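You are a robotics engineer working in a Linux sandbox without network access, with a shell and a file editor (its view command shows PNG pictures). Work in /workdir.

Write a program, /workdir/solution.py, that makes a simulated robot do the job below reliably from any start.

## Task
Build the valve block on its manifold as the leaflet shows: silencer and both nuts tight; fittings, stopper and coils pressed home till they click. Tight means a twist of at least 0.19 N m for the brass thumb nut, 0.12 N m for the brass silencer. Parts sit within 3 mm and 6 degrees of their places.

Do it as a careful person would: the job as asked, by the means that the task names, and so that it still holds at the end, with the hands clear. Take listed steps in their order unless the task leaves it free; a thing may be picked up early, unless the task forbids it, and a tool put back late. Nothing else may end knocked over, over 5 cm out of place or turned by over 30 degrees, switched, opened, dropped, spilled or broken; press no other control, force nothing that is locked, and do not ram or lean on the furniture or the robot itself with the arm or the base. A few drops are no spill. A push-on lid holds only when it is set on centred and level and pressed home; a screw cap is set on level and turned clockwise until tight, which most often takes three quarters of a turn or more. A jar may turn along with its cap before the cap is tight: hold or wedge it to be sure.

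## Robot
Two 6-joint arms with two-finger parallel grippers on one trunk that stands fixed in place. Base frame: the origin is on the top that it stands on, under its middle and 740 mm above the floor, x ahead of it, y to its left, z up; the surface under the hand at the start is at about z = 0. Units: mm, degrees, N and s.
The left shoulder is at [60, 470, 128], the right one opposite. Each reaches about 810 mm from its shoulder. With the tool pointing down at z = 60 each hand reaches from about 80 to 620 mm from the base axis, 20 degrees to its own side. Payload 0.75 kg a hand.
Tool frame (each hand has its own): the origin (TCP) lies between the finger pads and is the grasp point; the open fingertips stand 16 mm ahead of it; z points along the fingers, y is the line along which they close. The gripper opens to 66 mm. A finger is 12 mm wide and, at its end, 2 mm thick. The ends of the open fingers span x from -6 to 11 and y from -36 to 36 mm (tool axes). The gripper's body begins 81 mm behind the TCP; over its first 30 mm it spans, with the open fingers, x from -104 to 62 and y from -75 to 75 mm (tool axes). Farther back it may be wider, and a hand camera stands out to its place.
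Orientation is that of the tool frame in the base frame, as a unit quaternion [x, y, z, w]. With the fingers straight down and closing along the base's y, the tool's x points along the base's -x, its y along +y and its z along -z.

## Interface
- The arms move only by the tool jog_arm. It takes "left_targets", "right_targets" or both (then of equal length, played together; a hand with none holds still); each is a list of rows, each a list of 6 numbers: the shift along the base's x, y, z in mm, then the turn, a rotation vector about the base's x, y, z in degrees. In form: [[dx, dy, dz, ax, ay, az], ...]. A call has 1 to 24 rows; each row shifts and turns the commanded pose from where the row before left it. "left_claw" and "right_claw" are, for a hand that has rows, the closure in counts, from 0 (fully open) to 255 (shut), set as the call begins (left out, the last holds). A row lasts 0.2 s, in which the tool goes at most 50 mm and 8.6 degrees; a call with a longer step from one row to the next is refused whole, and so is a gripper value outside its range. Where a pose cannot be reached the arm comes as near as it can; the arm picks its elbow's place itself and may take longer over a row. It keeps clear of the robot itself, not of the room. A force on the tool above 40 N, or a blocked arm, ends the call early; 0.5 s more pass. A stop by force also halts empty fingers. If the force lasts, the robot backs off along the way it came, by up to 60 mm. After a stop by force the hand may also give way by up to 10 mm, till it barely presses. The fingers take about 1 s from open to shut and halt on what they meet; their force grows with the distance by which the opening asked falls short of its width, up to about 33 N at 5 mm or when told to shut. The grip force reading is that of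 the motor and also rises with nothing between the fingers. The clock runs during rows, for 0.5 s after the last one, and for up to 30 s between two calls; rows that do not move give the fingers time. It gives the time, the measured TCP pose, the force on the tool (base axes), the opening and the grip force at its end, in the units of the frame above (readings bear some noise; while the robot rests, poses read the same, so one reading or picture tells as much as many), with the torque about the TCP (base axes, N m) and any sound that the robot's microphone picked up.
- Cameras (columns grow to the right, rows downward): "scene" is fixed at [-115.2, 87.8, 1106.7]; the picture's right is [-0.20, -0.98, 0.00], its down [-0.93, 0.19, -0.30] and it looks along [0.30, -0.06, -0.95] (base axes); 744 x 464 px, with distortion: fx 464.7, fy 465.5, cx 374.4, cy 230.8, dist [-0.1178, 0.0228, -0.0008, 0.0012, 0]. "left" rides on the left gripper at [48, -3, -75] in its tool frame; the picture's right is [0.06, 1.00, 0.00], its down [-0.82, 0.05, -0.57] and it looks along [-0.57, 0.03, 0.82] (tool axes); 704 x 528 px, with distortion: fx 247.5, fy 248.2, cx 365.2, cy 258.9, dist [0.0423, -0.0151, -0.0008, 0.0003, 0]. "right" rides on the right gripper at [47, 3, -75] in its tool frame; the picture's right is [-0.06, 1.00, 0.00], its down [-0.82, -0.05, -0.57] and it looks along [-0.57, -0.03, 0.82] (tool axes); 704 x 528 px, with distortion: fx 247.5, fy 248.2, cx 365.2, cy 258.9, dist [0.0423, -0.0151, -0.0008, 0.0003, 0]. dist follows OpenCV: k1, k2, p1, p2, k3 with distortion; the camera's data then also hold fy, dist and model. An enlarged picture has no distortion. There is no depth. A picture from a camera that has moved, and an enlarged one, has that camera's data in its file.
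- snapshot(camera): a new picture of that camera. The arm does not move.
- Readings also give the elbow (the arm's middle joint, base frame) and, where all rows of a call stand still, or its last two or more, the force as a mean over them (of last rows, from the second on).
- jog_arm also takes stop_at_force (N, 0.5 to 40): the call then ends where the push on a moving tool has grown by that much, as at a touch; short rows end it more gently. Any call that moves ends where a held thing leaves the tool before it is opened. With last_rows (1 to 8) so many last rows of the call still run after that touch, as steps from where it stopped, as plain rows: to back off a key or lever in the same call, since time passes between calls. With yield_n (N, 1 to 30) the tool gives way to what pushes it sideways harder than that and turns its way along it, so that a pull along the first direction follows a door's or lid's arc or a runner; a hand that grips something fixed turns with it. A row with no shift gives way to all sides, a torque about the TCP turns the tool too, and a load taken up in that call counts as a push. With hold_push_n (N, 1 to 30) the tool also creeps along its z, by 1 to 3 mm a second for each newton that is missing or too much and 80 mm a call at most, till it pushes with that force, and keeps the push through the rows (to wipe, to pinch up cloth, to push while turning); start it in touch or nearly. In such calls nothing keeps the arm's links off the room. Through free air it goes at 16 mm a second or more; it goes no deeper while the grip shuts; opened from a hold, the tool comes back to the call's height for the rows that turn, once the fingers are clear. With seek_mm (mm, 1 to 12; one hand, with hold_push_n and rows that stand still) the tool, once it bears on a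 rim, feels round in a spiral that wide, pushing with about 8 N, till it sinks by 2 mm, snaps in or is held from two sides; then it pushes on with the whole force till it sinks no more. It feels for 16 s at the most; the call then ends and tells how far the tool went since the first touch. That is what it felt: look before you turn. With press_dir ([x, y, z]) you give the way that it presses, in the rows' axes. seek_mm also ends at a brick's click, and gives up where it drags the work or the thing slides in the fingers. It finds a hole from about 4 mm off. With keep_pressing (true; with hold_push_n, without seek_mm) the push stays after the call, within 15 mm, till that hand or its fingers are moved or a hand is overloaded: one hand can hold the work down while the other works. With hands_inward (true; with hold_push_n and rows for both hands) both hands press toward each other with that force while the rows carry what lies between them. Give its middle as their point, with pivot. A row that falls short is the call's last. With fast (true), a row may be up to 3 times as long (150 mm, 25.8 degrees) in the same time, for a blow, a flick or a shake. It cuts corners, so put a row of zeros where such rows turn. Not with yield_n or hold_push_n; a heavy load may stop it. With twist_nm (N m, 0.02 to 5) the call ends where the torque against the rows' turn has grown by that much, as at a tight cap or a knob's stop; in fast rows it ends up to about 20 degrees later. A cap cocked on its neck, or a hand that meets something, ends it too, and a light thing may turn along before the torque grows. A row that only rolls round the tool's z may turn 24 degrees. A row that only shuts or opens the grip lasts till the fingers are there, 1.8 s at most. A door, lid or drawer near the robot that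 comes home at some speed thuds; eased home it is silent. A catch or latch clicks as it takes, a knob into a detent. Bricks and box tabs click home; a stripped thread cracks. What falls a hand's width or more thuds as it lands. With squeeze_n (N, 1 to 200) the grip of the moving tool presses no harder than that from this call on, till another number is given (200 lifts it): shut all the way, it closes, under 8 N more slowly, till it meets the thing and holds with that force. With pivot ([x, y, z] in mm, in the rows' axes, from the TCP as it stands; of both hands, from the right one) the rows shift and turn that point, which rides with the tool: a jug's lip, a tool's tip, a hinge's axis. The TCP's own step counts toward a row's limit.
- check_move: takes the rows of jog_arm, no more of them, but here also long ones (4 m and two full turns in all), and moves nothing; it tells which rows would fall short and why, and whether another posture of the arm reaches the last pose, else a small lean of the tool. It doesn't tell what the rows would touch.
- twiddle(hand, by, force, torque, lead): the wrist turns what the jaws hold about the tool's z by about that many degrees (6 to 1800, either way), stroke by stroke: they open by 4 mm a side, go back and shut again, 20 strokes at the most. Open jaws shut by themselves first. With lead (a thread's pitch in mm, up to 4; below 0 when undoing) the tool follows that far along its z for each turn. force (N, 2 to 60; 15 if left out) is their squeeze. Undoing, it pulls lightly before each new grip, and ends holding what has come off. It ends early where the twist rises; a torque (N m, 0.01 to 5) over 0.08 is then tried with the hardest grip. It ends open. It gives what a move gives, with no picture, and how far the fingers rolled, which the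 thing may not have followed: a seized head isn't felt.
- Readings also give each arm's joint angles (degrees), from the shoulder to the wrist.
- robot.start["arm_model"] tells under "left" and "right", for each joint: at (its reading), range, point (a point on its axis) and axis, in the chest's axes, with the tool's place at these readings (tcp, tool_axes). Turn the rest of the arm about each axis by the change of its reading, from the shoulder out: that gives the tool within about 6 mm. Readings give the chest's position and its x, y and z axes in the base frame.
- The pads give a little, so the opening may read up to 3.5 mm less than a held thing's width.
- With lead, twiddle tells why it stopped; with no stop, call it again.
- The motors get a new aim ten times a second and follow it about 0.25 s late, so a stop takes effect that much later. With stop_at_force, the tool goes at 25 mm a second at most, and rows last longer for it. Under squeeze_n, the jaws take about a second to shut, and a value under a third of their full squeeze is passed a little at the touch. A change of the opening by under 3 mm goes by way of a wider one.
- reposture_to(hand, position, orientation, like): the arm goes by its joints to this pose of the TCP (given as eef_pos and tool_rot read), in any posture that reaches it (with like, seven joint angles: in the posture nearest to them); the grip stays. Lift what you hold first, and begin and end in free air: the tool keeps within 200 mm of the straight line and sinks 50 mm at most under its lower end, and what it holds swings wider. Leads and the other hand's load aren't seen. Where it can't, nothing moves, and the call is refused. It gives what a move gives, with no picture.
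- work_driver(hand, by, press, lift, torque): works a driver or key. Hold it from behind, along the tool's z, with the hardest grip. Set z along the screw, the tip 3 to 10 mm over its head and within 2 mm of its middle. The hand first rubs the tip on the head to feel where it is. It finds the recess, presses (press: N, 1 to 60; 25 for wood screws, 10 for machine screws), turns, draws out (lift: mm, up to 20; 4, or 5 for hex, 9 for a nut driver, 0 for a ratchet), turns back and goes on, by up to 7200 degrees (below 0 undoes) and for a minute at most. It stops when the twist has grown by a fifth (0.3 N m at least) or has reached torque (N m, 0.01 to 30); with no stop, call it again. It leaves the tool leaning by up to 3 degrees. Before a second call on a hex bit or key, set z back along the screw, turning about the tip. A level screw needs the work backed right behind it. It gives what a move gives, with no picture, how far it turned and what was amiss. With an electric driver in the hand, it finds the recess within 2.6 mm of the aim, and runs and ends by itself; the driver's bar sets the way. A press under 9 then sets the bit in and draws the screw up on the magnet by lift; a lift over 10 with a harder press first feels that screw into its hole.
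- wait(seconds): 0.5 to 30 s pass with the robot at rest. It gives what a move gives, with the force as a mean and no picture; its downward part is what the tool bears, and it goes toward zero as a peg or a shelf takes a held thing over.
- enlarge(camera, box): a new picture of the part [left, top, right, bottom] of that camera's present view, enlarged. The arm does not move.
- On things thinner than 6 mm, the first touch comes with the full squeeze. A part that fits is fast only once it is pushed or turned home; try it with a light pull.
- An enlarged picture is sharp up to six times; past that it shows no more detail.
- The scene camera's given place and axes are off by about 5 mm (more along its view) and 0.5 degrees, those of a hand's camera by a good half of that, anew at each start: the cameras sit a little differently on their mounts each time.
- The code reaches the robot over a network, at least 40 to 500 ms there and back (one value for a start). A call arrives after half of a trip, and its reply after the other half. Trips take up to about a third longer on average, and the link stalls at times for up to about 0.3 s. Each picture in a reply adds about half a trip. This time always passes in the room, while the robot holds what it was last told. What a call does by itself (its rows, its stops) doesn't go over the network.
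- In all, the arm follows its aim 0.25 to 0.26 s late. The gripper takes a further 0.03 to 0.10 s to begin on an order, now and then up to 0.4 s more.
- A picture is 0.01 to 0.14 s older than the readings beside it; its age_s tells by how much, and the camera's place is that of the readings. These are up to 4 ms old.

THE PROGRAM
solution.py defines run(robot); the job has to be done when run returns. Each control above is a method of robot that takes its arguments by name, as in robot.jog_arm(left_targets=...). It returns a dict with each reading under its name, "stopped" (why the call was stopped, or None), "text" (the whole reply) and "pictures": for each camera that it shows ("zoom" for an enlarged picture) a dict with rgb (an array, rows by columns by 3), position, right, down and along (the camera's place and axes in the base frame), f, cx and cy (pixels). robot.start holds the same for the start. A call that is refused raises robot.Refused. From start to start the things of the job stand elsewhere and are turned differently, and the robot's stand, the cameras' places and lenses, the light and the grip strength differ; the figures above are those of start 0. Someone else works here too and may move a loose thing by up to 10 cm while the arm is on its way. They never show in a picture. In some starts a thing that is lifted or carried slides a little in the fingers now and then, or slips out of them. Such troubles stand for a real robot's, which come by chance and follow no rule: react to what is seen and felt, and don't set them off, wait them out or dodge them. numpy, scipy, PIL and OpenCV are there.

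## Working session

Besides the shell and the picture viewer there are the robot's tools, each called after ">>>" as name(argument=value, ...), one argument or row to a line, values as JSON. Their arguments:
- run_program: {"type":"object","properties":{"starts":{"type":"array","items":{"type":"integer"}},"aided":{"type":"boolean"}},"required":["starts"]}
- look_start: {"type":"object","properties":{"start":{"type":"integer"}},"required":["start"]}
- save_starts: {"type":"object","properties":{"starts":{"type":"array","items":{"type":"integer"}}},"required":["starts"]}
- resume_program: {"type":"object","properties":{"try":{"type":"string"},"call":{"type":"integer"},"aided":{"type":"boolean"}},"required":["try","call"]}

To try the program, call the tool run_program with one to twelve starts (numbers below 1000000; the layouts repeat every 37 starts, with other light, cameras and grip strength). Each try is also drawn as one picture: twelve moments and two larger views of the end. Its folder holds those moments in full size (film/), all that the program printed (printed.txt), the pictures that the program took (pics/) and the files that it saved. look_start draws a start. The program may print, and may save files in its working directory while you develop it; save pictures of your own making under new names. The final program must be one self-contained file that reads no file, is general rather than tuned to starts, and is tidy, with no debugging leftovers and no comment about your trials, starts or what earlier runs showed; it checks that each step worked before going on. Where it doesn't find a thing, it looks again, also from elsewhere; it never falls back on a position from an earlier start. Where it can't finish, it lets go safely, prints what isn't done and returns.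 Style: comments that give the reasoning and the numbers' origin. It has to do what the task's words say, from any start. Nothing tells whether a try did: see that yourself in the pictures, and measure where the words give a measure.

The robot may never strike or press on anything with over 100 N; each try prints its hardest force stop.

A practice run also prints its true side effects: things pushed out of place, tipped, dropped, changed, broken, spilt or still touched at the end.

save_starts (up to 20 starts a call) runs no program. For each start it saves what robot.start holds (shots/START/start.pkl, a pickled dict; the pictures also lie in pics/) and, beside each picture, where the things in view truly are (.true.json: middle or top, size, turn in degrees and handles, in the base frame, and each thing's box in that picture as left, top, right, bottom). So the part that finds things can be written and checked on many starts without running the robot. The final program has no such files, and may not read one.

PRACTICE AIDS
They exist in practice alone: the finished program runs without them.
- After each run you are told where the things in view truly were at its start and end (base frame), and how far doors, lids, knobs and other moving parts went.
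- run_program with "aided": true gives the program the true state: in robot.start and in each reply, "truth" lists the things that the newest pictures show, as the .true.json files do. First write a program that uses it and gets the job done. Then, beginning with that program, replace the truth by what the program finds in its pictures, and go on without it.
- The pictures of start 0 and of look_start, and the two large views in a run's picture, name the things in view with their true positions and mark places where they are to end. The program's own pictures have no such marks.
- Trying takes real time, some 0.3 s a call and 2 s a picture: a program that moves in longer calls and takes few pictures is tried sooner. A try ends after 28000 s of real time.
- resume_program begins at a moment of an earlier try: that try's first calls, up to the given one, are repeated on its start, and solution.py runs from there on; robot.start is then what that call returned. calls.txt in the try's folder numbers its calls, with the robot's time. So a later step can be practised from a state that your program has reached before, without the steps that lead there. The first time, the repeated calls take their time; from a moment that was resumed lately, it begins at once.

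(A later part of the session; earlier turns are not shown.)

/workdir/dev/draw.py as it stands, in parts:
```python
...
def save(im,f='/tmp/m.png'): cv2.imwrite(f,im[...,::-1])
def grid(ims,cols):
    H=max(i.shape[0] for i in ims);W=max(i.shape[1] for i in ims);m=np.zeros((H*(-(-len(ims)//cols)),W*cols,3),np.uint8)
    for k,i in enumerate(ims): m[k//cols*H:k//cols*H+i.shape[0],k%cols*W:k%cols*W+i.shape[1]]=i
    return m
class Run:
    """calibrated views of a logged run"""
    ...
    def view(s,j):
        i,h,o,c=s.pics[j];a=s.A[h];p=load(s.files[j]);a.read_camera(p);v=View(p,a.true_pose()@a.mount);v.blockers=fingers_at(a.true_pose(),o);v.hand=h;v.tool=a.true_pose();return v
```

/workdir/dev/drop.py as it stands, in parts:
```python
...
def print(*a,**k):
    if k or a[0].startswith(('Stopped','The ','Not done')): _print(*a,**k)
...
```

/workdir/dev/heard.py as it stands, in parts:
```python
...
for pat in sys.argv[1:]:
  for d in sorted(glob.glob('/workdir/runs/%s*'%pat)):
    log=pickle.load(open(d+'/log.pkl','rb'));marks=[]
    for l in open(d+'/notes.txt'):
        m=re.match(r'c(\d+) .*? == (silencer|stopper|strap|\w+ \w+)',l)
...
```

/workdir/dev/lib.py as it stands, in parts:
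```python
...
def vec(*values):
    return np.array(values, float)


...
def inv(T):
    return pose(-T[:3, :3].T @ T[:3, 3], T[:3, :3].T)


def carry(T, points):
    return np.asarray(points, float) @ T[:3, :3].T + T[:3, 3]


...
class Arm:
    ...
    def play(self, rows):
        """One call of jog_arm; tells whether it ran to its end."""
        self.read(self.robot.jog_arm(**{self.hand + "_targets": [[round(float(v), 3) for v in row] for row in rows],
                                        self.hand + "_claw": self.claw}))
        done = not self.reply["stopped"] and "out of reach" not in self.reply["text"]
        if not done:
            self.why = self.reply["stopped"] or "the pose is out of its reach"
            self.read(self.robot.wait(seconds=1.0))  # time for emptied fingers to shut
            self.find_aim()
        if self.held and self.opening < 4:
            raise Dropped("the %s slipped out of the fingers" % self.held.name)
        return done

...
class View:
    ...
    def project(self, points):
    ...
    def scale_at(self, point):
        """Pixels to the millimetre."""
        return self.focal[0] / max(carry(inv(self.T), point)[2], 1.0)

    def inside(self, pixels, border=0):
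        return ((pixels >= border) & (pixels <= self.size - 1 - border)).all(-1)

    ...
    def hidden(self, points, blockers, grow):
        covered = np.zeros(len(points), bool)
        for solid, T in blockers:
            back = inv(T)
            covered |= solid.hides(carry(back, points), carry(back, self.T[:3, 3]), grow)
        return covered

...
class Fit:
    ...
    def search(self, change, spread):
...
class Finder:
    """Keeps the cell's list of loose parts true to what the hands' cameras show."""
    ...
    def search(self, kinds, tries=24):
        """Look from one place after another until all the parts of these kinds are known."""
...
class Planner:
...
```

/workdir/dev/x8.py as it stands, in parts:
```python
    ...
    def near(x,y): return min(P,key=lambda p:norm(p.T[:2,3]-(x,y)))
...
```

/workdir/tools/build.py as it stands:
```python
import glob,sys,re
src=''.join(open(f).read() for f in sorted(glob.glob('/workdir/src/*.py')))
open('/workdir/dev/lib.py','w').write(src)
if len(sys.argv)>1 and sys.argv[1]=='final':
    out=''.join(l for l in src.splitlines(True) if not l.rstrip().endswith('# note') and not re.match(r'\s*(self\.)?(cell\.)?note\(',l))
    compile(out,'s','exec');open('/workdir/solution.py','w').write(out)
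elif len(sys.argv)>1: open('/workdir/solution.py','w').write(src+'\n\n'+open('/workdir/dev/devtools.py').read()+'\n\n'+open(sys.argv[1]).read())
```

>>> run_program(
  starts=[32,33,34,35,36,2,4,6,8,15],
  aided=true,
)

```text
start 32: the program ran to its end; ended at 1029 s after 702 calls; force stops 0; side effects: none; picture: runs/028_start32/film.png
truly, at the start (base frame, mm): orange seal plate middle [454.0, 78.0, 4.0], turned 49.0 degrees; orange seal plate middle [410.0, 151.0, 4.0], turned 91.0 degrees; orange seal plate middle [391.0, 271.0, 4.0], turned 46.0 degrees; orange seal plate middle [339.0, 456.0, 4.0], turned -154.0 degrees; blue valve middle [172.0, -65.0, 23.0], turned 117.0 degrees; green valve middle [164.0, 173.0, 23.0], turned -55.0 degrees; yellow valve middle [188.0, 81.0, 23.0], turned 83.0 degrees; white blanking block middle [496.0, -58.0, 14.0], turned -25.0 degrees; clamping strap middle [497.0, 274.0, 5.0], turned -95.0 degrees; black coil middle [201.0, -416.0, 13.0], turned -44.0 degrees; black coil middle [456.0, -158.0, 13.0], turned 66.0 degrees; black coil middle [466.0, -256.0, 13.0], turned -77.0 degrees; brass thumb nut middle [438.0, -85.0, 9.0], turned -177.0 degrees; brass thumb nut middle [412.0, -194.0, 9.0], turned 85.0 degrees; blue air fitting middle [125.0, -118.0, 16.0], turned -49.0 degrees; blue air fitting middle [521.0, -388.0, 16.0], turned 152.0 degrees
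truly, at the end (base frame, mm): orange seal plate middle [361.0, -41.0, 30.0], turned 91.0 degrees; orange seal plate middle [361.0, 2.0, 30.0], turned 90.0 degrees; orange seal plate middle [361.0, 43.0, 30.0], turned 90.0 degrees; orange seal plate middle [361.0, -83.0, 30.0], turned 90.0 degrees; blue valve middle [357.0, -38.0, 46.0], turned -10.0 degrees; green valve middle [164.0, 173.0, 23.0], turned -55.0 degrees; yellow valve middle [188.0, 81.0, 23.0], turned 83.0 degrees; white blanking block middle [496.0, -58.0, 14.0], turned -25.0 degrees; clamping strap middle [497.0, 274.0, 5.0], turned -95.0 degrees; black coil middle [201.0, -416.0, 13.0], turned -44.0 degrees; black coil middle [456.0, -158.0, 13.0], turned 66.0 degrees; black coil middle [466.0, -256.0, 13.0], turned -77.0 degrees; brass thumb nut middle [438.0, -85.0, 9.0], turned -177.0 degrees; brass thumb nut middle [412.0, -194.0, 9.0], turned 85.0 degrees; blue air fitting middle [313.0, -41.0, 32.0], turned -46.0 degrees; blue air fitting middle [313.0, 1.0, 32.0], turned -129.0 degrees
Stopped: gave up.
Not done: blue valve, green valve, yellow valve, blanking block, strap, left nut, right nut, coil 1, coil 2, coil 3.

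start 33: the program ran to its end; ended at 744 s after 543 calls; force stops 0; side effects: none; picture: runs/028_start33/film.png
truly, at the start (base frame, mm): orange seal plate middle [455.0, 41.0, 4.0], turned -169.0 degrees; orange seal plate middle [346.0, 231.0, 4.0], turned -2.0 degrees; orange seal plate middle [269.0, 286.0, 4.0], turned 37.0 degrees; orange seal plate middle [101.0, 284.0, 4.0], turned 166.0 degrees; blue valve middle [415.0, 174.0, 23.0], turned 14.0 degrees; green valve middle [209.0, 121.0, 23.0], turned 153.0 degrees; yellow valve middle [109.0, 55.0, 23.0], turned 60.0 degrees; white blanking block middle [98.0, 158.0, 14.0], turned -146.0 degrees; clamping strap middle [426.0, 341.0, 5.0], turned -17.0 degrees; black coil middle [467.0, -361.0, 13.0], turned -28.0 degrees; black coil middle [205.0, 37.0, 13.0], turned 135.0 degrees; black coil middle [427.0, -315.0, 13.0], turned 40.0 degrees; brass thumb nut middle [412.0, -54.0, 9.0], turned -143.0 degrees; brass thumb nut middle [457.0, -113.0, 9.0], turned -1.0 degrees; blue air fitting middle [372.0, -273.0, 16.0], turned 149.0 degrees; blue air fitting middle [288.0, -152.0, 16.0], turned 54.0 degrees
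truly, at the end (base frame, mm): orange seal plate middle [311.0, 9.0, 30.0], turned 90.0 degrees; orange seal plate middle [311.0, -33.0, 30.0], turned -90.0 degrees; orange seal plate middle [311.0, 93.0, 30.0], turned 90.0 degrees; orange seal plate middle [311.0, 51.0, 30.0], turned -90.0 degrees; blue valve middle [314.0, 122.0, 42.0], turned 90.0 degrees; green valve middle [209.0, 121.0, 23.0], turned 153.0 degrees; yellow valve middle [109.0, 55.0, 23.0], turned 60.0 degrees; white blanking block middle [98.0, 158.0, 14.0], turned -146.0 degrees; clamping strap middle [426.0, 341.0, 5.0], turned -17.0 degrees; black coil middle [467.0, -361.0, 13.0], turned -28.0 degrees; black coil middle [205.0, 37.0, 13.0], turned 135.0 degrees; brass thumb nut middle [412.0, -54.0, 9.0], turned -143.0 degrees; brass thumb nut middle [457.0, -113.0, 9.0], turned -1.0 degrees; blue air fitting middle [263.0, 9.0, 32.0], turned 39.0 degrees; blue air fitting middle [263.0, 93.0, 32.0], turned 51.0 degrees; blue air fitting middle [263.0, 51.0, 32.0], turned -171.0 degrees
Stopped: gave up.
Not done: blue valve, green valve, yellow valve, blanking block, strap, left nut, right nut, coil 1, coil 2, coil 3.

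start 34: the program ran to its end; ended at 1101 s after 713 calls; force stops 0; side effects: none; picture: runs/028_start34/film.png
truly, at the start (base frame, mm): orange seal plate middle [132.0, 52.0, 4.0], turned -16.0 degrees; orange seal plate middle [436.0, 209.0, 4.0], turned 9.0 degrees; orange seal plate middle [203.0, 326.0, 4.0], turned 30.0 degrees; orange seal plate middle [475.0, 400.0, 4.0], turned 24.0 degrees; blue valve middle [523.0, 212.0, 23.0], turned -48.0 degrees; green valve middle [461.0, 91.0, 23.0], turned 164.0 degrees; yellow valve middle [210.0, 20.0, 23.0], turned 75.0 degrees; white blanking block middle [135.0, 321.0, 14.0], turned 147.0 degrees; clamping strap middle [247.0, 246.0, 5.0], turned -171.0 degrees; black coil middle [474.0, -432.0, 13.0], turned -83.0 degrees; black coil middle [414.0, -334.0, 13.0], turned 160.0 degrees; black coil middle [461.0, -118.0, 13.0], turned -60.0 degrees; brass thumb nut middle [398.0, -242.0, 9.0], turned 94.0 degrees; brass thumb nut middle [190.0, -243.0, 9.0], turned -75.0 degrees; blue air fitting middle [331.0, -427.0, 16.0], turned -177.0 degrees; blue air fitting middle [464.0, -273.0, 16.0], turned -143.0 degrees
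truly, at the end (base frame, mm): orange seal plate middle [361.0, 1.0, 30.0], turned 91.0 degrees; orange seal plate middle [359.0, -37.0, 38.0], turned 161.0 degrees; orange seal plate middle [361.0, 43.0, 30.0], turned 91.0 degrees; orange seal plate middle [361.0, -41.0, 30.0], turned 90.0 degrees; blue valve middle [523.0, 212.0, 23.0], turned -48.0 degrees; green valve middle [461.0, 91.0, 23.0], turned 164.0 degrees; yellow valve middle [210.0, 20.0, 23.0], turned 75.0 degrees; white blanking block middle [135.0, 321.0, 14.0], turned 147.0 degrees; clamping strap middle [247.0, 246.0, 5.0], turned -171.0 degrees; black coil middle [474.0, -432.0, 13.0], turned -83.0 degrees; black coil middle [414.0, -334.0, 13.0], turned 160.0 degrees; black coil middle [461.0, -118.0, 13.0], turned -60.0 degrees; brass thumb nut middle [398.0, -242.0, 9.0], turned 94.0 degrees; brass thumb nut middle [190.0, -243.0, 9.0], turned -75.0 degrees; blue air fitting middle [313.0, 43.0, 32.0], turned -127.0 degrees; blue air fitting middle [313.0, 1.0, 32.0], turned -66.0 degrees
Stopped: gave up.
Not done: stopper, seal 4, blue valve, green valve, yellow valve, blanking block, strap, left nut, right nut, coil 1, coil 2, coil 3.

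start 35: the program ran to its end; ended at 1125 s after 786 calls; force stops 0; side effects: none; picture: runs/028_start35/film.png
truly, at the start (base frame, mm): orange seal plate middle [385.0, 175.0, 4.0], turned 180.0 degrees; orange seal plate middle [234.0, 197.0, 4.0], turned 119.0 degrees; orange seal plate middle [118.0, 21.0, 4.0], turned 141.0 degrees; orange seal plate middle [216.0, -83.0, 4.0], turned 92.0 degrees; blue valve middle [315.0, 209.0, 23.0], turned -170.0 degrees; green valve middle [486.0, 52.0, 23.0], turned 170.0 degrees; yellow valve middle [379.0, 59.0, 23.0], turned 25.0 degrees; white blanking block middle [375.0, 352.0, 14.0], turned -167.0 degrees; clamping strap middle [440.0, 100.0, 5.0], turned -88.0 degrees; black coil middle [417.0, -148.0, 13.0], turned -60.0 degrees; black coil middle [88.0, -151.0, 13.0], turned -140.0 degrees; black coil middle [262.0, -232.0, 13.0], turned -9.0 degrees; brass thumb nut middle [473.0, -164.0, 9.0], turned -138.0 degrees; brass thumb nut middle [217.0, -172.0, 9.0], turned -157.0 degrees; blue air fitting middle [463.0, -235.0, 16.0], turned -39.0 degrees; blue air fitting middle [357.0, -288.0, 16.0], turned 41.0 degrees
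truly, at the end (base frame, mm): orange seal plate middle [361.0, -141.0, 30.0], turned 90.0 degrees; orange seal plate middle [361.0, -183.0, 30.0], turned -90.0 degrees; orange seal plate middle [361.0, -57.0, 30.0], turned 90.0 degrees; orange seal plate middle [361.0, -98.0, 30.0], turned 90.0 degrees; blue valve middle [361.0, -57.0, 57.0], turned -90.0 degrees; green valve middle [361.0, -99.0, 57.0], turned -90.0 degrees; yellow valve middle [361.0, -141.0, 57.0], turned -90.0 degrees; white blanking block middle [361.0, -183.0, 48.0], turned -90.0 degrees; clamping strap middle [361.0, 55.0, 41.0], turned -87.0 degrees; black coil middle [417.0, -148.0, 13.0], turned -60.0 degrees; black coil middle [88.0, -151.0, 13.0], turned -140.0 degrees; black coil middle [262.0, -232.0, 13.0], turned -9.0 degrees; brass thumb nut middle [473.0, -164.0, 9.0], turned -138.0 degrees; brass thumb nut middle [217.0, -172.0, 9.0], turned -157.0 degrees; blue air fitting middle [313.0, -99.0, 32.0], turned -23.0 degrees; blue air fitting middle [313.0, -57.0, 32.0], turned 87.0 degrees
Stopped: gave up.
Not done: stopper, strap, left nut, right nut, coil 1, coil 2, coil 3.

start 36: the program ran to its end; ended at 1138 s after 600 calls; force stops 0; side effects: none; picture: runs/028_start36/film.png
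truly, at the start (base frame, mm): orange seal plate middle [200.0, 45.0, 4.0], turned -71.0 degrees; orange seal plate middle [331.0, 112.0, 4.0], turned -75.0 degrees; orange seal plate middle [475.0, 204.0, 4.0], turned -177.0 degrees; orange seal plate middle [333.0, 263.0, 4.0], turned -88.0 degrees; blue valve middle [306.0, 192.0, 23.0], turned 58.0 degrees; green valve middle [222.0, 253.0, 23.0], turned -164.0 degrees; yellow valve middle [276.0, 359.0, 23.0], turned 1.0 degrees; white blanking block middle [130.0, 61.0, 14.0], turned 16.0 degrees; clamping strap middle [406.0, 89.0, 5.0], turned -83.0 degrees; black coil middle [119.0, -52.0, 13.0], turned 24.0 degrees; black coil middle [78.0, -176.0, 13.0], turned 145.0 degrees; black coil middle [244.0, -506.0, 13.0], turned -110.0 degrees; brass thumb nut middle [408.0, -261.0, 9.0], turned 156.0 degrees; brass thumb nut middle [373.0, -204.0, 9.0], turned 20.0 degrees; blue air fitting middle [232.0, -24.0, 16.0], turned -164.0 degrees; blue air fitting middle [236.0, -148.0, 16.0], turned 58.0 degrees
truly, at the end (base frame, mm): orange seal plate middle [311.0, -49.0, 30.0], turned -90.0 degrees; orange seal plate middle [311.0, -91.0, 39.0], turned -90.0 degrees; orange seal plate middle [317.0, -60.0, 38.0], turned -178.0 degrees; orange seal plate middle [311.0, -7.0, 30.0], turned -90.0 degrees; blue valve middle [306.0, 192.0, 23.0], turned 58.0 degrees; green valve middle [222.0, 253.0, 23.0], turned -164.0 degrees; yellow valve middle [276.0, 359.0, 23.0], turned 1.0 degrees; white blanking block middle [130.0, 61.0, 14.0], turned 16.0 degrees; clamping strap middle [406.0, 89.0, 5.0], turned -83.0 degrees; black coil middle [119.0, -52.0, 13.0], turned 24.0 degrees; black coil middle [78.0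, -176.0, 13.0], turned 145.0 degrees; black coil middle [244.0, -506.0, 13.0], turned -110.0 degrees; brass thumb nut middle [408.0, -261.0, 9.0], turned 156.0 degrees; brass thumb nut middle [373.0, -204.0, 9.0], turned 20.0 degrees; blue air fitting middle [263.0, -49.0, 32.0], turned -100.0 degrees; blue air fitting middle [263.0, -91.0, 32.0], turned 127.0 degrees
Stopped: gave up.
Not done: seal 3, seal 4, blue valve, green valve, yellow valve, blanking block, strap, left nut, right nut, coil 1, coil 2, coil 3.

start 2: the program ran to its end; ended at 963 s after 558 calls; force stops 0; side effects: none; picture: runs/028_start2/film.png
truly, at the start (base frame, mm): orange seal plate middle [576.0, 248.0, 4.0], turned -9.0 degrees; orange seal plate middle [258.0, 192.0, 4.0], turned 18.0 degrees; orange seal plate middle [193.0, 325.0, 4.0], turned -84.0 degrees; orange seal plate middle [159.0, 107.0, 4.0], turned -23.0 degrees; blue valve middle [144.0, 0.0, 23.0], turned 138.0 degrees; green valve middle [426.0, 87.0, 23.0], turned -147.0 degrees; yellow valve middle [291.0, 294.0, 23.0], turned 96.0 degrees; white blanking block middle [97.0, 272.0, 14.0], turned -105.0 degrees; clamping strap middle [425.0, 261.0, 5.0], turned -92.0 degrees; black coil middle [291.0, -237.0, 13.0], turned 161.0 degrees; black coil middle [425.0, -166.0, 13.0], turned 175.0 degrees; black coil middle [384.0, -302.0, 13.0], turned 169.0 degrees; brass thumb nut middle [391.0, -9.0, 9.0], turned 88.0 degrees; brass thumb nut middle [190.0, -128.0, 9.0], turned -85.0 degrees; blue air fitting middle [402.0, -413.0, 16.0], turned -162.0 degrees; blue air fitting middle [356.0, -197.0, 16.0], turned 68.0 degrees
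truly, at the end (base frame, mm): orange seal plate middle [311.0, 1.0, 37.0], turned 90.0 degrees; orange seal plate middle [313.0, -21.0, 30.0], turned -105.0 degrees; orange seal plate middle [311.0, 43.0, 30.0], turned 90.0 degrees; blue valve middle [144.0, 0.0, 23.0], turned 138.0 degrees; green valve middle [426.0, 87.0, 23.0], turned -147.0 degrees; clamping strap middle [425.0, 261.0, 5.0], turned -92.0 degrees; black coil middle [291.0, -237.0, 13.0], turned 161.0 degrees; black coil middle [425.0, -166.0, 13.0], turned 175.0 degrees; black coil middle [384.0, -302.0, 13.0], turned 169.0 degrees; brass thumb nut middle [391.0, -9.0, 9.0], turned 88.0 degrees; brass thumb nut middle [190.0, -128.0, 9.0], turned -85.0 degrees; blue air fitting middle [263.0, 43.0, 32.0], turned -76.0 degrees; blue air fitting middle [310.0, -101.0, 34.0], turned -162.0 degrees; red stopper middle [263.0, -83.0, 30.0], turned -103.0 degrees; brass silencer middle [263.0, 82.0, 44.0], turned 18.0 degrees; fitting holder middle [230.0, -295.0, 8.0], turned -90.0 degrees
Stopped: gave up.
Not done: fitting 2, fitting 3, seal 2, seal 3, seal 4, blue valve, green valve, yellow valve, blanking block, strap, left nut, right nut, coil 1, coil 2, coil 3.

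start 4: the program ran to its end; ended at 1932 s after 1352 calls; force stops 0; side effects: none; picture: runs/028_start4/film.png
truly, at the start (base frame, mm): orange seal plate middle [184.0, 88.0, 4.0], turned 114.0 degrees; orange seal plate middle [88.0, 336.0, 4.0], turned 10.0 degrees; orange seal plate middle [170.0, -17.0, 4.0], turned 145.0 degrees; orange seal plate middle [188.0, 226.0, 4.0], turned -17.0 degrees; blue valve middle [312.0, 189.0, 23.0], turned -52.0 degrees; green valve middle [410.0, 6.0, 23.0], turned -25.0 degrees; yellow valve middle [81.0, 41.0, 23.0], turned 1.0 degrees; white blanking block middle [311.0, 276.0, 14.0], turned 64.0 degrees; clamping strap middle [463.0, 367.0, 5.0], turned -111.0 degrees; black coil middle [288.0, -260.0, 13.0], turned 152.0 degrees; black coil middle [102.0, -327.0, 13.0], turned -58.0 degrees; black coil middle [403.0, -248.0, 13.0], turned 92.0 degrees; brass thumb nut middle [440.0, -134.0, 9.0], turned -141.0 degrees; brass thumb nut middle [318.0, -510.0, 9.0], turned -167.0 degrees; blue air fitting middle [192.0, -174.0, 16.0], turned -167.0 degrees; blue air fitting middle [359.0, -281.0, 16.0], turned 169.0 degrees
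truly, at the end (base frame, mm): orange seal plate middle [311.0, -49.0, 30.0], turned 90.0 degrees; orange seal plate middle [311.0, -133.0, 30.0], turned 89.0 degrees; orange seal plate middle [311.0, -7.0, 30.0], turned 90.0 degrees; orange seal plate middle [311.0, -91.0, 30.0], turned -90.0 degrees; blue valve middle [311.0, -3.0, 59.0], turned -90.0 degrees; green valve middle [312.0, -51.0, 58.0], turned -90.0 degrees; yellow valve middle [311.0, -91.0, 57.0], turned -90.0 degrees; white blanking block middle [311.0, -133.0, 48.0], turned 90.0 degrees; clamping strap middle [298.0, -70.0, 69.0], turned 90.0 degrees; black coil middle [327.0, 0.0, 76.0], turned -88.0 degrees; black coil middle [328.0, -52.0, 75.0], turned -47.0 degrees; black coil middle [318.0, -27.0, 69.0], turned -175.0 degrees; brass thumb nut middle [299.0, -170.0, 87.0], turned 176.0 degrees; brass thumb nut middle [299.0, 30.0, 87.0], turned -94.0 degrees; blue air fitting middle [263.0, -91.0, 32.0], turned -154.0 degrees; blue air fitting middle [263.0, -7.0, 32.0], turned -146.0 degrees
Not done: coil 3.

start 6: the program ran to its end; ended at 1525 s after 914 calls; force stops 0; side effects: none; picture: runs/028_start6/film.png
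truly, at the start (base frame, mm): orange seal plate middle [203.0, 65.0, 4.0], turned -38.0 degrees; orange seal plate middle [198.0, 279.0, 4.0], turned -158.0 degrees; orange seal plate middle [291.0, 302.0, 4.0], turned 9.0 degrees; orange seal plate middle [281.0, 181.0, 4.0], turned 24.0 degrees; blue valve middle [377.0, 140.0, 23.0], turned -131.0 degrees; green valve middle [170.0, -62.0, 23.0], turned -155.0 degrees; yellow valve middle [221.0, 401.0, 23.0], turned -29.0 degrees; white blanking block middle [382.0, -79.0, 14.0], turned 119.0 degrees; clamping strap middle [383.0, 376.0, 5.0], turned -176.0 degrees; black coil middle [370.0, -216.0, 13.0], turned -116.0 degrees; black coil middle [399.0, -145.0, 13.0], turned 148.0 degrees; black coil middle [166.0, -309.0, 13.0], turned 86.0 degrees; brass thumb nut middle [444.0, 52.0, 9.0], turned 168.0 degrees; brass thumb nut middle [482.0, -375.0, 9.0], turned 66.0 degrees; blue air fitting middle [112.0, -21.0, 16.0], turned -14.0 degrees; blue air fitting middle [352.0, -256.0, 16.0], turned -109.0 degrees
truly, at the end (base frame, mm): orange seal plate middle [203.0, 65.0, 4.0], turned -38.0 degrees; orange seal plate middle [311.0, 44.0, 38.0], turned -90.0 degrees; orange seal plate middle [291.0, 302.0, 4.0], turned 9.0 degrees; orange seal plate middle [309.0, 38.0, 30.0], turned 0.0 degrees; blue valve middle [377.0, 140.0, 23.0], turned -131.0 degrees; green valve middle [170.0, -62.0, 23.0], turned -155.0 degrees; yellow valve middle [221.0, 401.0, 23.0], turned -29.0 degrees; white blanking block middle [382.0, -79.0, 14.0], turned 119.0 degrees; clamping strap middle [383.0, 376.0, 5.0], turned -176.0 degrees; black coil middle [370.0, -216.0, 13.0], turned -116.0 degrees; black coil middle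 [399.0, -145.0, 13.0], turned 148.0 degrees; black coil middle [166.0, -309.0, 13.0], turned 86.0 degrees; brass thumb nut middle [444.0, 52.0, 9.0], turned 168.0 degrees; brass thumb nut middle [482.0, -375.0, 9.0], turned 66.0 degrees; blue air fitting middle [263.0, -41.0, 32.0], turned -78.0 degrees; blue air fitting middle [263.0, 43.0, 32.0], turned 1.0 degrees
Stopped: the seal 1 could not be fitted.
Not done: seal 1, seal 2, seal 3, seal 4, blue valve, green valve, yellow valve, blanking block, strap, left nut, right nut, coil 1, coil 2, coil 3.

start 8: the program ran to its end; ended at 3166 s after 1978 calls; force stops 0; side effects: valve coil1 on the floor; picture: runs/028_start8/film.png
truly, at the start (base frame, mm): orange seal plate middle [381.0, 405.0, 4.0], turned 114.0 degrees; orange seal plate middle [280.0, 341.0, 4.0], turned -137.0 degrees; orange seal plate middle [249.0, 212.0, 4.0], turned 17.0 degrees; orange seal plate middle [486.0, 372.0, 4.0], turned -26.0 degrees; blue valve middle [178.0, 35.0, 23.0], turned 68.0 degrees; green valve middle [196.0, 217.0, 23.0], turned 171.0 degrees; yellow valve middle [419.0, 56.0, 23.0], turned 106.0 degrees; white blanking block middle [437.0, -48.0, 14.0], turned 132.0 degrees; clamping strap middle [398.0, 217.0, 5.0], turned -96.0 degrees; black coil middle [231.0, 121.0, 13.0], turned -168.0 degrees; black coil middle [404.0, -108.0, 13.0], turned -61.0 degrees; black coil middle [347.0, -160.0, 13.0], turned -136.0 degrees; brass thumb nut middle [357.0, -377.0, 9.0], turned -32.0 degrees; brass thumb nut middle [291.0, -177.0, 9.0], turned 80.0 degrees; blue air fitting middle [370.0, -289.0, 16.0], turned -41.0 degrees; blue air fitting middle [416.0, 10.0, 16.0], turned -85.0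 degrees
truly, at the end (base frame, mm): orange seal plate middle [311.0, -33.0, 30.0], turned -89.0 degrees; orange seal plate middle [311.0, 93.0, 30.0], turned -90.0 degrees; orange seal plate middle [311.0, 51.0, 30.0], turned 90.0 degrees; orange seal plate middle [311.0, 9.0, 30.0], turned -89.0 degrees; blue valve middle [311.0, 93.0, 57.0], turned -90.0 degrees; green valve middle [311.0, 51.0, 57.0], turned -90.0 degrees; yellow valve middle [310.0, 9.0, 57.0], turned -90.0 degrees; white blanking block middle [311.0, -33.0, 48.0], turned 91.0 degrees; clamping strap middle [298.0, 31.0, 67.0], turned -90.0 degrees; black coil middle [171.0, 118.0, 13.0], turned -53.0 degrees; black coil middle [-538.0, 869.0, -729.0], turned -176.0 degrees; black coil middle [327.0, 93.0, 75.0], turned -28.0 degrees; brass thumb nut middle [299.0, -70.0, 87.0], turned 15.0 degrees; brass thumb nut middle [299.0, 130.0, 87.0], turned 142.0 degrees; blue air fitting middle [263.0, 9.0, 32.0], turned -113.0 degrees; blue air fitting middle [263.0, 93.0, 32.0], turned 79.0 degrees
Not done: coil 2, coil 3.

start 15: the program ran to its end; ended at 1090 s after 681 calls; force stops 0; side effects: none; picture: runs/028_start15/film.png
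truly, at the start (base frame, mm): orange seal plate middle [202.0, 18.0, 4.0], turned -104.0 degrees; orange seal plate middle [402.0, 289.0, 4.0], turned 111.0 degrees; orange seal plate middle [500.0, 258.0, 4.0], turned -22.0 degrees; orange seal plate middle [209.0, 292.0, 4.0], turned -133.0 degrees; blue valve middle [243.0, 419.0, 23.0], turned 80.0 degrees; green valve middle [404.0, 163.0, 23.0], turned -46.0 degrees; yellow valve middle [329.0, 162.0, 23.0], turned 173.0 degrees; white blanking block middle [454.0, 87.0, 14.0], turned 159.0 degrees; clamping strap middle [400.0, 424.0, 5.0], turned -150.0 degrees; black coil middle [221.0, -137.0, 13.0], turned 158.0 degrees; black coil middle [473.0, -72.0, 13.0], turned -33.0 degrees; black coil middle [267.0, 23.0, 13.0], turned -88.0 degrees; brass thumb nut middle [474.0, -143.0, 9.0], turned -11.0 degrees; blue air fitting middle [376.0, -253.0, 16.0], turned 166.0 degrees; blue air fitting middle [488.0, -199.0, 16.0], turned 162.0 degrees; blue air fitting middle [303.0, -468.0, 16.0], turned -39.0 degrees
truly, at the end (base frame, mm): orange seal plate middle [361.0, -41.0, 30.0], turned -90.0 degrees; orange seal plate middle [361.0, 1.0, 30.0], turned 91.0 degrees; orange seal plate middle [361.0, -83.0, 30.0], turned -90.0 degrees; orange seal plate middle [361.0, 43.0, 30.0], turned -90.0 degrees; blue valve middle [361.0, 43.0, 57.0], turned -90.0 degrees; green valve middle [361.0, 1.0, 57.0], turned -89.0 degrees; yellow valve middle [361.0, -41.0, 57.0], turned -89.0 degrees; white blanking block middle [361.0, -83.0, 48.0], turned -90.0 degrees; clamping strap middle [441.0, 111.0, 9.0], turned 115.0 degrees; black coil middle [221.0, -137.0, 13.0], turned 158.0 degrees; black coil middle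 [473.0, -72.0, 13.0], turned -33.0 degrees; black coil middle [267.0, 23.0, 13.0], turned -88.0 degrees; brass thumb nut middle [474.0, -143.0, 9.0], turned -11.0 degrees; brass thumb nut middle [564.0, -302.0, 9.0], turned 155.0 degrees; blue air fitting middle [313.0, 43.0, 32.0], turned -150.0 degrees; blue air fitting middle [313.0, 1.0, 32.0], turned 178.0 degrees
Stopped: gave up.
Not done: strap, left nut, right nut, coil 1, coil 2, coil 3.
```

```bash
cd /workdir/dev; cat > drops.py <<'EOF'
# drops.py RUN: each drop and what followed until the seat was filled
import sys,glob,re
for pat in sys.argv[1:]:
  for d in sorted(glob.glob('/workdir/runs/%s*'%pat)):
    print('##',d.split('/')[-1]);out=None;seat=None
    for l in open(d+'/notes.txt'):
        c=l.split()[0]
        m=re.search(r' == (silencer|stopper|strap|\w+ \w+) (.*?) @\((\S+) (\S+) (\S+) h\S+ t(\d+)\).* (home|@.* t(\d+)\))$',l)
        if m:
            if m[1]!=seat and out: print(out);out=None
            seat=m[1]
            if out: out+=' | %s z%.0f t%s>%s'%(c,float(m[5]),m[6],m[8] or 'home')
        m=re.search(r'DROP (.*?) @\((\S+) (\S+) (\S+)',l)
        if m:
            if out: print(out)
            out='%s %s (%.0f %.0f %.0f)'%(c,seat,*map(float,m.groups()[1:]))
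        m=re.search(r'TROUBLE (.*)',l)
        if m and 'slipped out' not in m[1]:
            t=re.sub(r'\b(the|was|is|to|its|as|it|at|can|of)\b ?','',m[1])[:32]
            if out: out+=' !'+t
            else: print('   ',c,t)
        if 'Error' in l: print(l)
    if out: print(out)
EOF
python3 drops.py 028 | cut -c1-330
```

```text
## 028_start15
c127 fitting 2 (8 -58 83) | c144 z58 t180>90 | c166 z-0 t0>home
    c190 fitting gone from place
c251 stopper (-75 -72 32) | c261 z6 t90>90 | c279 z7 t90>0 | c298 z0 t0>home
c380 seal 3 (-10 -14 80) | c411 z28 t0>home
c538 yellow valve (-3 22 126) | c552 z1 t0>home
c589 blanking block (-106 -4 93) | c599 z0 t0>home
c631 strap (40 106 162) !no hand get strap !no hand get strap !no hand get strap !no hand get strap !no hand get strap !no hand get strap !GAVE UP strap
## 028_start2
c85 silencer (17 36 108) | c93 z41 t101>100 | c112 z15 t100>home
c148 fitting 1 (17 -28 71) !no hand get fitting !no hand get fitting !no hand get fitting | c207 z-1 t0>home !no hand get fitting !no hand get fitting !no hand get fitting !no hand get fitting !no hand get fitting !no hand get fitting !no hand get fitting !GAVE UP fitting 2 !no hand get fitting !no hand get fitting !no hand get 
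c330 seal 1 (-19 110 119) | c351 z-0 t0>home
c384 seal 2 (1 20 62) | c392 z-0 t0>home !seal not in seat | c418 z33 t6>home !seal not in seat | c446 z33 t7>home !seal not in seat | c476 z33 t6>home !seal not in seat | c505 z33 t7>home !seal not in seat | c529 z33 t7>home !seal not in seat !GAVE UP seal 2
## 028_start32
c97 silencer (-52 96 56) !silencer did not go in | c122 z0 t0>home !silencer gone from place | c129 z14 t98>home !silencer does not lie seemed  | c135 z16 t101>100 | c155 z15 t100>home
    c299 stopper gone from place
c421 seal 4 (-6 444 106) | c434 z0 t0>0 | c453 z0 t0>home
c488 blue valve (-6 56 78) !no blue valve found !no blue valve found !GAVE UP blue valve
## 028_start33
c147 fitting 1 (50 -61 86) | c161 z-0 t0>home
c239 stopper (-47 -64 27) | c251 z33 t91>90 | c274 z7 t90>0 | c295 z0 t0>home
c356 seal 2 (35 137 111) | c367 z0 t0>home
c397 seal 3 (117 196 60) | c406 z-0 t0>home
c462 blue valve (9 68 118) | c472 z28 t91>90 !no blue valve be made out place !no hand get blue valve !no hand get blue valve !no hand get blue valve !no hand get blue valve !no hand get blue valve !GAVE UP blue valve
## 028_start34
    c85 silencer gone from place
c155 fitting 1 (103 -253 34) | c168 z-1 t0>home
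    c218 fitting does not lie seemed 
c233 fitting 3 (2 -104 103) | c244 z7 t91>home !fitting does not lie seemed  | c257 z8 t92>90 | c276 z7 t90>0 | c296 z0 t0>home
c332 stopper (-52 -59 68) !no hand get stopper !no hand get stopper !no hand get stopper !no hand get stopper !no hand get stopper !no hand get stopper !GAVE UP stopper
c419 seal 1 (1 64 82) | c428 z26 t0>home
c489 seal 3 (43 31 81) | c497 z-2 t0>home
c527 seal 4 (-6 -23 64) !no seal found !no seal found !GAVE UP seal 4
## 028_start35
c94 silencer (-68 -407 136) | c103 z11 t90>0 | c122 z0 t0>home
c220 stopper (-48 -64 27) !no hand get stopper !no hand get stopper !no hand get stopper !no hand get stopper !no hand get stopper !no hand get stopper !GAVE UP stopper
c351 seal 4 (-126 318 59) | c365 z-1 t0>0 | c384 z0 t0>home
c416 blue valve (4 109 86) | c447 z5 t0>0 | c465 z0 t0>home
c498 green valve (26 124 84) | c509 z27 t89>90 !no green valve be made out place | c543 z11 t89>90 | c562 z11 t90>0 | c580 z0 t0>home
c693 strap (12 176 84) !no hand get strap !no hand get strap !no hand get strap !no hand get strap !no hand get strap !no hand get strap !GAVE UP strap
## 028_start36
c87 silencer (-9 42 122) | c103 z25 t0>home
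    c266 seal does not lie seemed 
c298 seal 3 (-12 90 99) | c325 z0 t0>0 | c370 z0 t0>home !seal not in seat | c426 z35 t8>0 | c467 z0 t0>home !seal not in seat | c524 z34 t7>home !seal not in seat | c571 z34 t7>home !seal not in seat !GAVE UP seal 3
## 028_start4
    c93 silencer gone from place
c205 fitting 3 (-118 -104 21) | c214 z-0 t0>home
c310 seal 2 (4 23 70) | c318 z26 t0>home
c352 seal 3 (-114 257 26) | c362 z0 t0>0 | c382 z0 t0>home
c439 seal 4 (-153 160 31) | c448 z1 t0>home
c503 green valve (23 39 78) | c512 z28 t90>90 | c533 z28 t90>0 | c552 z0 t0>home
c588 yellow valve (-14 16 83) | c624 z9 t90>90 | c645 z11 t90>0 | c664 z0 t0>home
c823 coil 1 (15 65 79) | c852 z-0 t0>home
c919 coil 2 (14 18 81) | c1024 z11 t90>90 | c1076 z11 t90>0 | c1116 z0 t0>home !no coil found !no coil found !GAVE UP coil 3
## 028_start6
c85 silencer (41 -4 95) | c94 z16 t101>100 | c115 z15 t100>home
c148 fitting 1 (-22 35 73) | c157 z33 t91>0 | c179 z0 t0>home
c309 seal 1 (12 88 122) !no hand get seal !no hand get seal | c348 z0 t0>home !seal 1 does not go home !seal 1 does not go home !seal 1 does not go home !seal 1 does not go home !seal 1 does not go home !seal 1 does not go home !seal 1 does not go home !seal 1 does not go home !seal 1 does not go home
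## 028_start8
c107 fitting 1 (-49 63 20) | c117 z34 t91>0 | c136 z0 t0>home
c167 fitting 2 (65 -154 78) | c175 z-0 t0>home
c204 fitting 3 (-50 -22 68) | c227 z34 t93>90 | c249 z7 t90>0 !fitting does not lie seemed  | c258 z9 t94>0 | c279 z0 t0>home
c363 seal 2 (26 54 119) | c372 z-0 t0>home
c464 seal 4 (32 -41 90) | c513 z-1 t0>0 | c531 z0 t0>home
c607 green valve (-97 80 89) | c616 z9 t91>90 | c635 z11 t90>0 | c654 z0 t0>home
c685 yellow valve (2 -21 36) !yellow valve did not go in | c738 z0 t0>home
c961 coil 1 (-4 65 148) | c984 z0 t0>0 | c1024 z0 t0>home
c1089 coil 2 (8 10 121) | c1121 z10 t90>0 !coil does not lie seemed  | c1159 z11 t90>0 | c1205 z0 t0>home !coil does not lie seemed  !no hand get coil !no hand get coil !no hand get coil !GAVE UP coil 2 !no hand get coil !no hand get coil !no hand get coil !no hand get coil !no hand get coil !no hand get coil !no hand get coil !
```

```bash
cd /workdir/dev && cat draw.py; cat > near.py <<'EOF'
# near.py run:call:x,y,z[:radius] ...  crop of the sharpest picture after a call that shows a point (base frame)
from draw import *
import sys
ims=[]
for spec in sys.argv[1:]:
    r,cs,p,*rad=spec.split(':');R=Run(r);a,b=map(int,cs.split('-'));p=vec(*map(float,p.split(',')));rad=float(rad[0]) if rad else 60
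    best=[]
    for j,pic in enumerate(R.pics):
        if a<=pic[0]<=b:
            v=R.view(j)
            if v.inside(v.project(p),15) and carry(inv(v.T),p)[2]>0 and not v.hidden(p[None],v.blockers,5)[0]: best.append((v.scale_at(p),j))
    if not best: print('none',spec);continue
    j=max(best)[1];v=R.view(j);s=v.scale_at(p)*rad;c=v.project(p);k=170/s
    im=cv2.warpAffine(v.rgb,np.array([[k,0,170-k*c[0]],[0,k,170-k*c[1]]]),(340,340),flags=cv2.INTER_AREA);cv2.putText(im,'%s c%d'%(r[4:].replace('start','s'),R.pics[j][0]),(3,16),0,.55,(255,0,0),2);ims.append(im)
save(grid(ims,4))
EOF
python3 near.py 028_start15:631-680:441,111,9:130 028_start2:148-207:310,-101,34 028_start2:384-450:313,-21,30 028_start32:488-700:357,-38,46 028_start33:472-540:314,122,42 028_start34:332-400:313,-83,35:80 028_start34:527-700:359,-37,38 028_start35:220-290:313,-183,35:80 028_start35:693-780:361,55,41:140 028_start36:298-430:317,-60,38 028_start6:309-348:309,38,30 028_start8:1205-1500:171,118,13
```

```text
from lib import *
import json,pickle,glob
np.set_printoptions(suppress=True,linewidth=200,precision=2)
def load(f):
    p=json.load(open(f[:-4]+'.json')); p['rgb']=cv2.imread(f)[...,::-1].copy(); return p
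def overlay(im,view,shape,T,col=(0,255,0),s=1,blockers=()):
    pts,_=shape.edges(carry(inv(T),view.T[:3,3]),3/view.scale_at(carry(T,shape.middle)))
    W=carry(T,pts);W=W[~view.hidden(W,list(view.blockers)+list(blockers),0)]
    for u,v in view.project(W):
        if 0<=u<view.size[0] and 0<=v<view.size[1]: cv2.circle(im,(int(((u+.5)*s-.5)*16),int(((v+.5)*s-.5)*16)),8,col,-1,cv2.LINE_AA,4)
    return im
def save(im,f='/tmp/m.png'): cv2.imwrite(f,im[...,::-1])
def grid(ims,cols):
    H=max(i.shape[0] for i in ims);W=max(i.shape[1] for i in ims);m=np.zeros((H*(-(-len(ims)//cols)),W*cols,3),np.uint8)
    for k,i in enumerate(ims): m[k//cols*H:k//cols*H+i.shape[0],k%cols*W:k%cols*W+i.shape[1]]=i
    return m
class Run:
    """calibrated views of a logged run"""
    def __init__(s,d):
        s.d=d='/workdir/runs/'+d+'/';s.log=pickle.load(open(d+'log.pkl','rb'));s.start=s.log[0][2]
        for h in ('left','right'): s.start['pictures'][h]['rgb']=np.zeros((528,704,3),np.uint8)
        s.cal=pickle.load(open(d+'cal.pkl','rb'));s.M=s.cal['M'];s.A={h:Arm(s,h) for h in ('left','right')}
        for h,a in s.A.items(): a.offset,a.mount=s.cal['arms'][h]
        s.pics=[];last=s.start
        for i,(n,k,r) in enumerate(s.log):
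            if 'left_opening' in r: last=r
            if n in('snapshot','enlarge') and k['camera']!='scene': s.pics.append((i,k['camera'],last[k['camera']+'_opening'],list(r['pictures'])[0]))
        fs=sorted((f for f in glob.glob(d+'pics/*.png') if '/000_' not in f and 'scene' not in f),key=lambda f:int(f.split('/')[-1].split('_')[0]))
        s.files=fs
    def view(s,j):
        i,h,o,c=s.pics[j];a=s.A[h];p=load(s.files[j]);a.read_camera(p);v=View(p,a.true_pose()@a.mount);v.blockers=fingers_at(a.true_pose(),o);v.hand=h;v.tool=a.true_pose();return v
```

View /tmp/m.png

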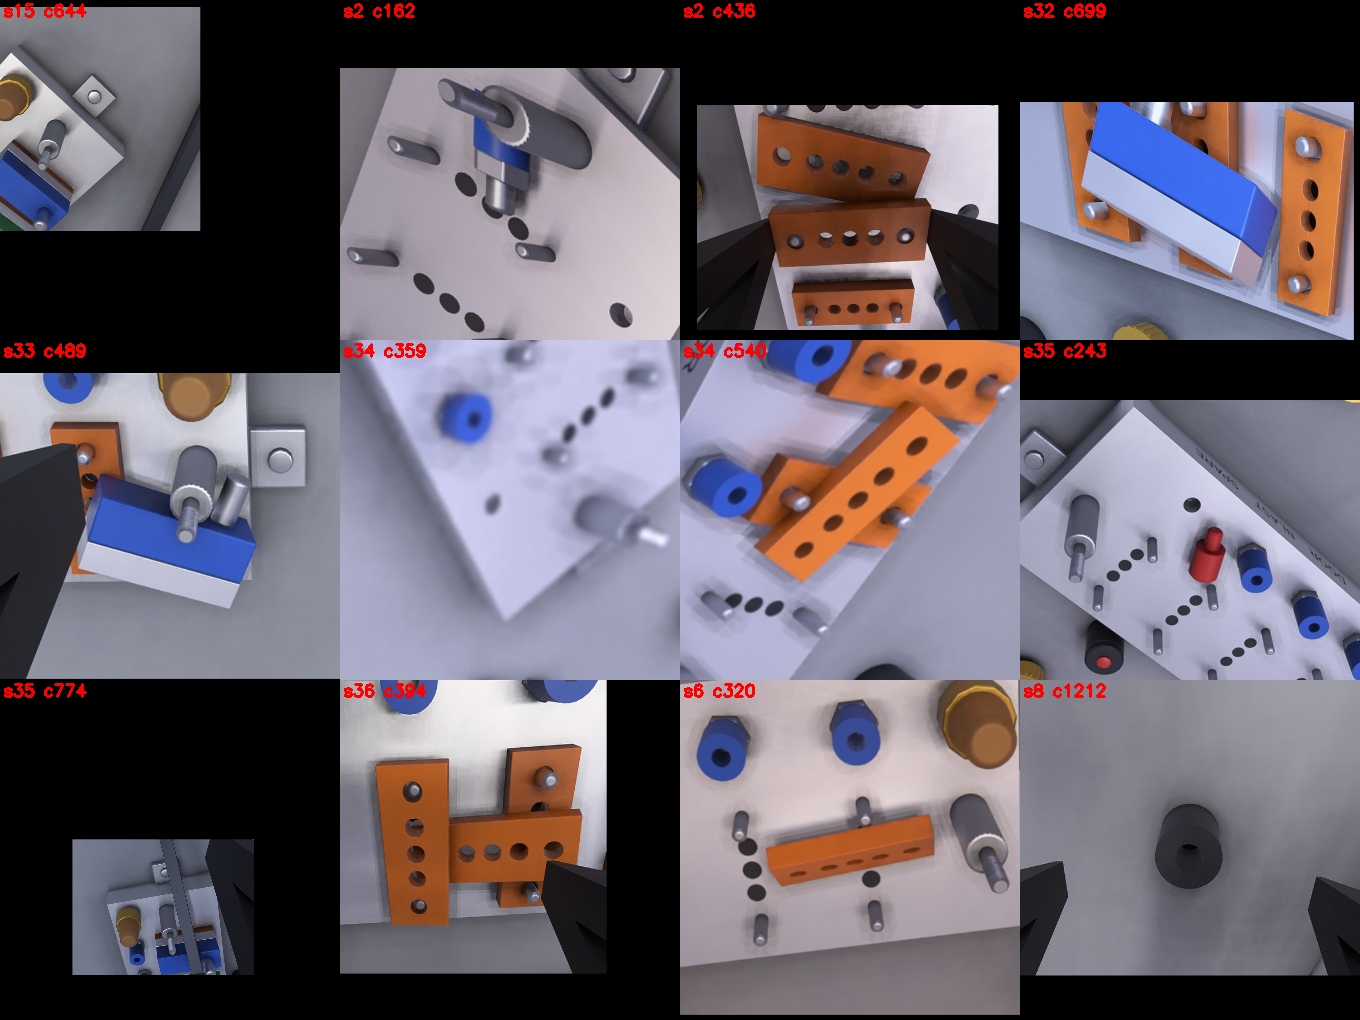

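```bash
cd /workdir/dev
cat restore.py res.py ../tools/res.sh; grep -h "try\|pinpoint\|blob" ../runs/028_start8/notes.txt | awk '{c=substr($1,2)+0} c>=1116&&c<=1230' | grep -v None | cut -c1-130 | tail -24
```

```text
def restore(robot,run,file):
    """a Job as it stood in an earlier run"""
    d='/workdir/runs/'+run+'/';first=pickle.load(open(d+'log.pkl','rb'))[0][2];st=pickle.load(open(d+file,'rb'))
    for h in ('left','right'): first['pictures'][h]['rgb']=np.zeros((528,704,3),np.uint8)
    robot.start=first;robot=Log(robot);job=Job(robot);c=job.cell
    r=robot.wait(seconds=0.5)
    for a in c.arms:
        a.offset,a.mount=st['arms'][a.hand];a.read(r);a.find_aim();a.set_claw(a.opening)
    kinds={k.name:k for k in job.finder.stock};fixed={'manifold':MANIFOLD,'leaflet':STAND,"leaflet's foot":STAND_FOOT}
    for n,T in st['things']:
        if n in kinds: c.things.append(Part(kinds[n],T))
        elif n in fixed: c.things.append(Thing(n,fixed[n],T))
        if n=='manifold': c.manifold=c.things[-1]
    for s in job.seats:
        for p in job.finder.loose(s.kind):
            if norm(p.T[:3,3]-job.place_of(s)[:3,3])<8 and not s.part: p.seat,s.part=s,p;s.done=s.fast=True
    job.finder.doubt*=.05
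    return robot,job
exec(open('/workdir/dev/restore.py').read())
def run(robot):
  try:
    robot,job=restore(robot,'020_start12','state_318.pkl')
    for seat in [s for s in job.seats if not s.done][:2]:
        dump_cal(job.cell);job.fill(seat)
  except Exception:
    import traceback;traceback.print_exc(file=NOTES);NOTES.flush()
  robot.save();dump_cal(job.cell)
#!/bin/bash
# res.sh RUN_startN STATE NSEATS : build a program that goes on from a dumped state
cat > /workdir/dev/res.py <<X
exec(open('/workdir/dev/restore.py').read())
def run(robot):
  try:
    robot,job=restore(robot,'$1','state_$2.pkl')
    for seat in [s for s in job.seats if not s.done][:$3]:
        dump_cal(job.cell);job.fill(seat)
  except Exception:
    import traceback;traceback.print_exc(file=NOTES);NOTES.flush()
  robot.save();dump_cal(job.cell)
X
cd /workdir && python3 tools/build.py dev/res.py
c1123 t1794 cpu124   try coil 0.53 0.00 1.00 False @(311.4 109.9 10.9 h180 t90)
c1123 t1794 cpu124   try coil 0.51 0.00 1.00 False @(288.3 112.6 10.9 h-15 t90)
c1123 t1794 cpu124   try coil 0.48 0.00 1.00 False @(299.5 115.7 25.3 h180 t180)
c1123 t1794 cpu124   try coil 0.40 0.00 1.00 False @(298.7 108.8 0.0 h0 t0)
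c1124 t1794 cpu124 pinpoint coil 0.74 0.81 @(282.3 266.6 10.7 h19 t89) [ 0.16  0.31  0.44  0.   -0.75 -0.02]
c1124 t1794 cpu124   try coil 0.91 0.84 1.00 False @(304.6 274.4 10.8 h-161 t90)
c1124 t1794 cpu124   try coil 0.82 0.76 1.00 False @(282.3 266.6 10.8 h19 t89)
c1124 t1794 cpu124   try coil 0.57 0.53 1.00 False @(300.0 272.0 25.0 h-180 t180)
c1124 t1794 cpu124 blob black [294. 271.  11.] 14.46 coil
c1142 t1826 cpu127   try coil 0.50 0.00 0.99 True @(66.0 -651.5 10.9 h180 t90)
c1142 t1826 cpu127   try coil 0.42 0.05 0.99 True @(57.7 -639.6 24.0 h-180 t180)
c1162 t1847 cpu130 pinpoint coil 0.77 0.63 @(304.3 274.3 11.6 h-161 t90) [ 0.33 -0.05  0.78  0.   -0.01  0.03]
c1212 t1953 cpu134 pinpoint coil 0.74 0.64 @(170.1 119.7 1.1 h-180 t0) [ 0.16 -0.21  1.15 -0.21 -0.01 -0.  ]
c1212 t1953 cpu134   try coil 0.88 0.93 1.00 False @(170.1 119.7 24.9 h-180 t180)
c1212 t1953 cpu134   try coil 0.83 0.32 1.00 False @(169.7 130.2 9.3 h-88 t89)
c1212 t1953 cpu134   try coil 0.64 0.74 1.00 False @(170.1 119.7 1.1 h0 t0)
c1212 t1953 cpu134   try coil 0.67 0.27 1.00 False @(174.8 107.8 10.9 h108 t92)
c1212 t1953 cpu134 blob black [170. 120.  14.] 14.46 coil
```

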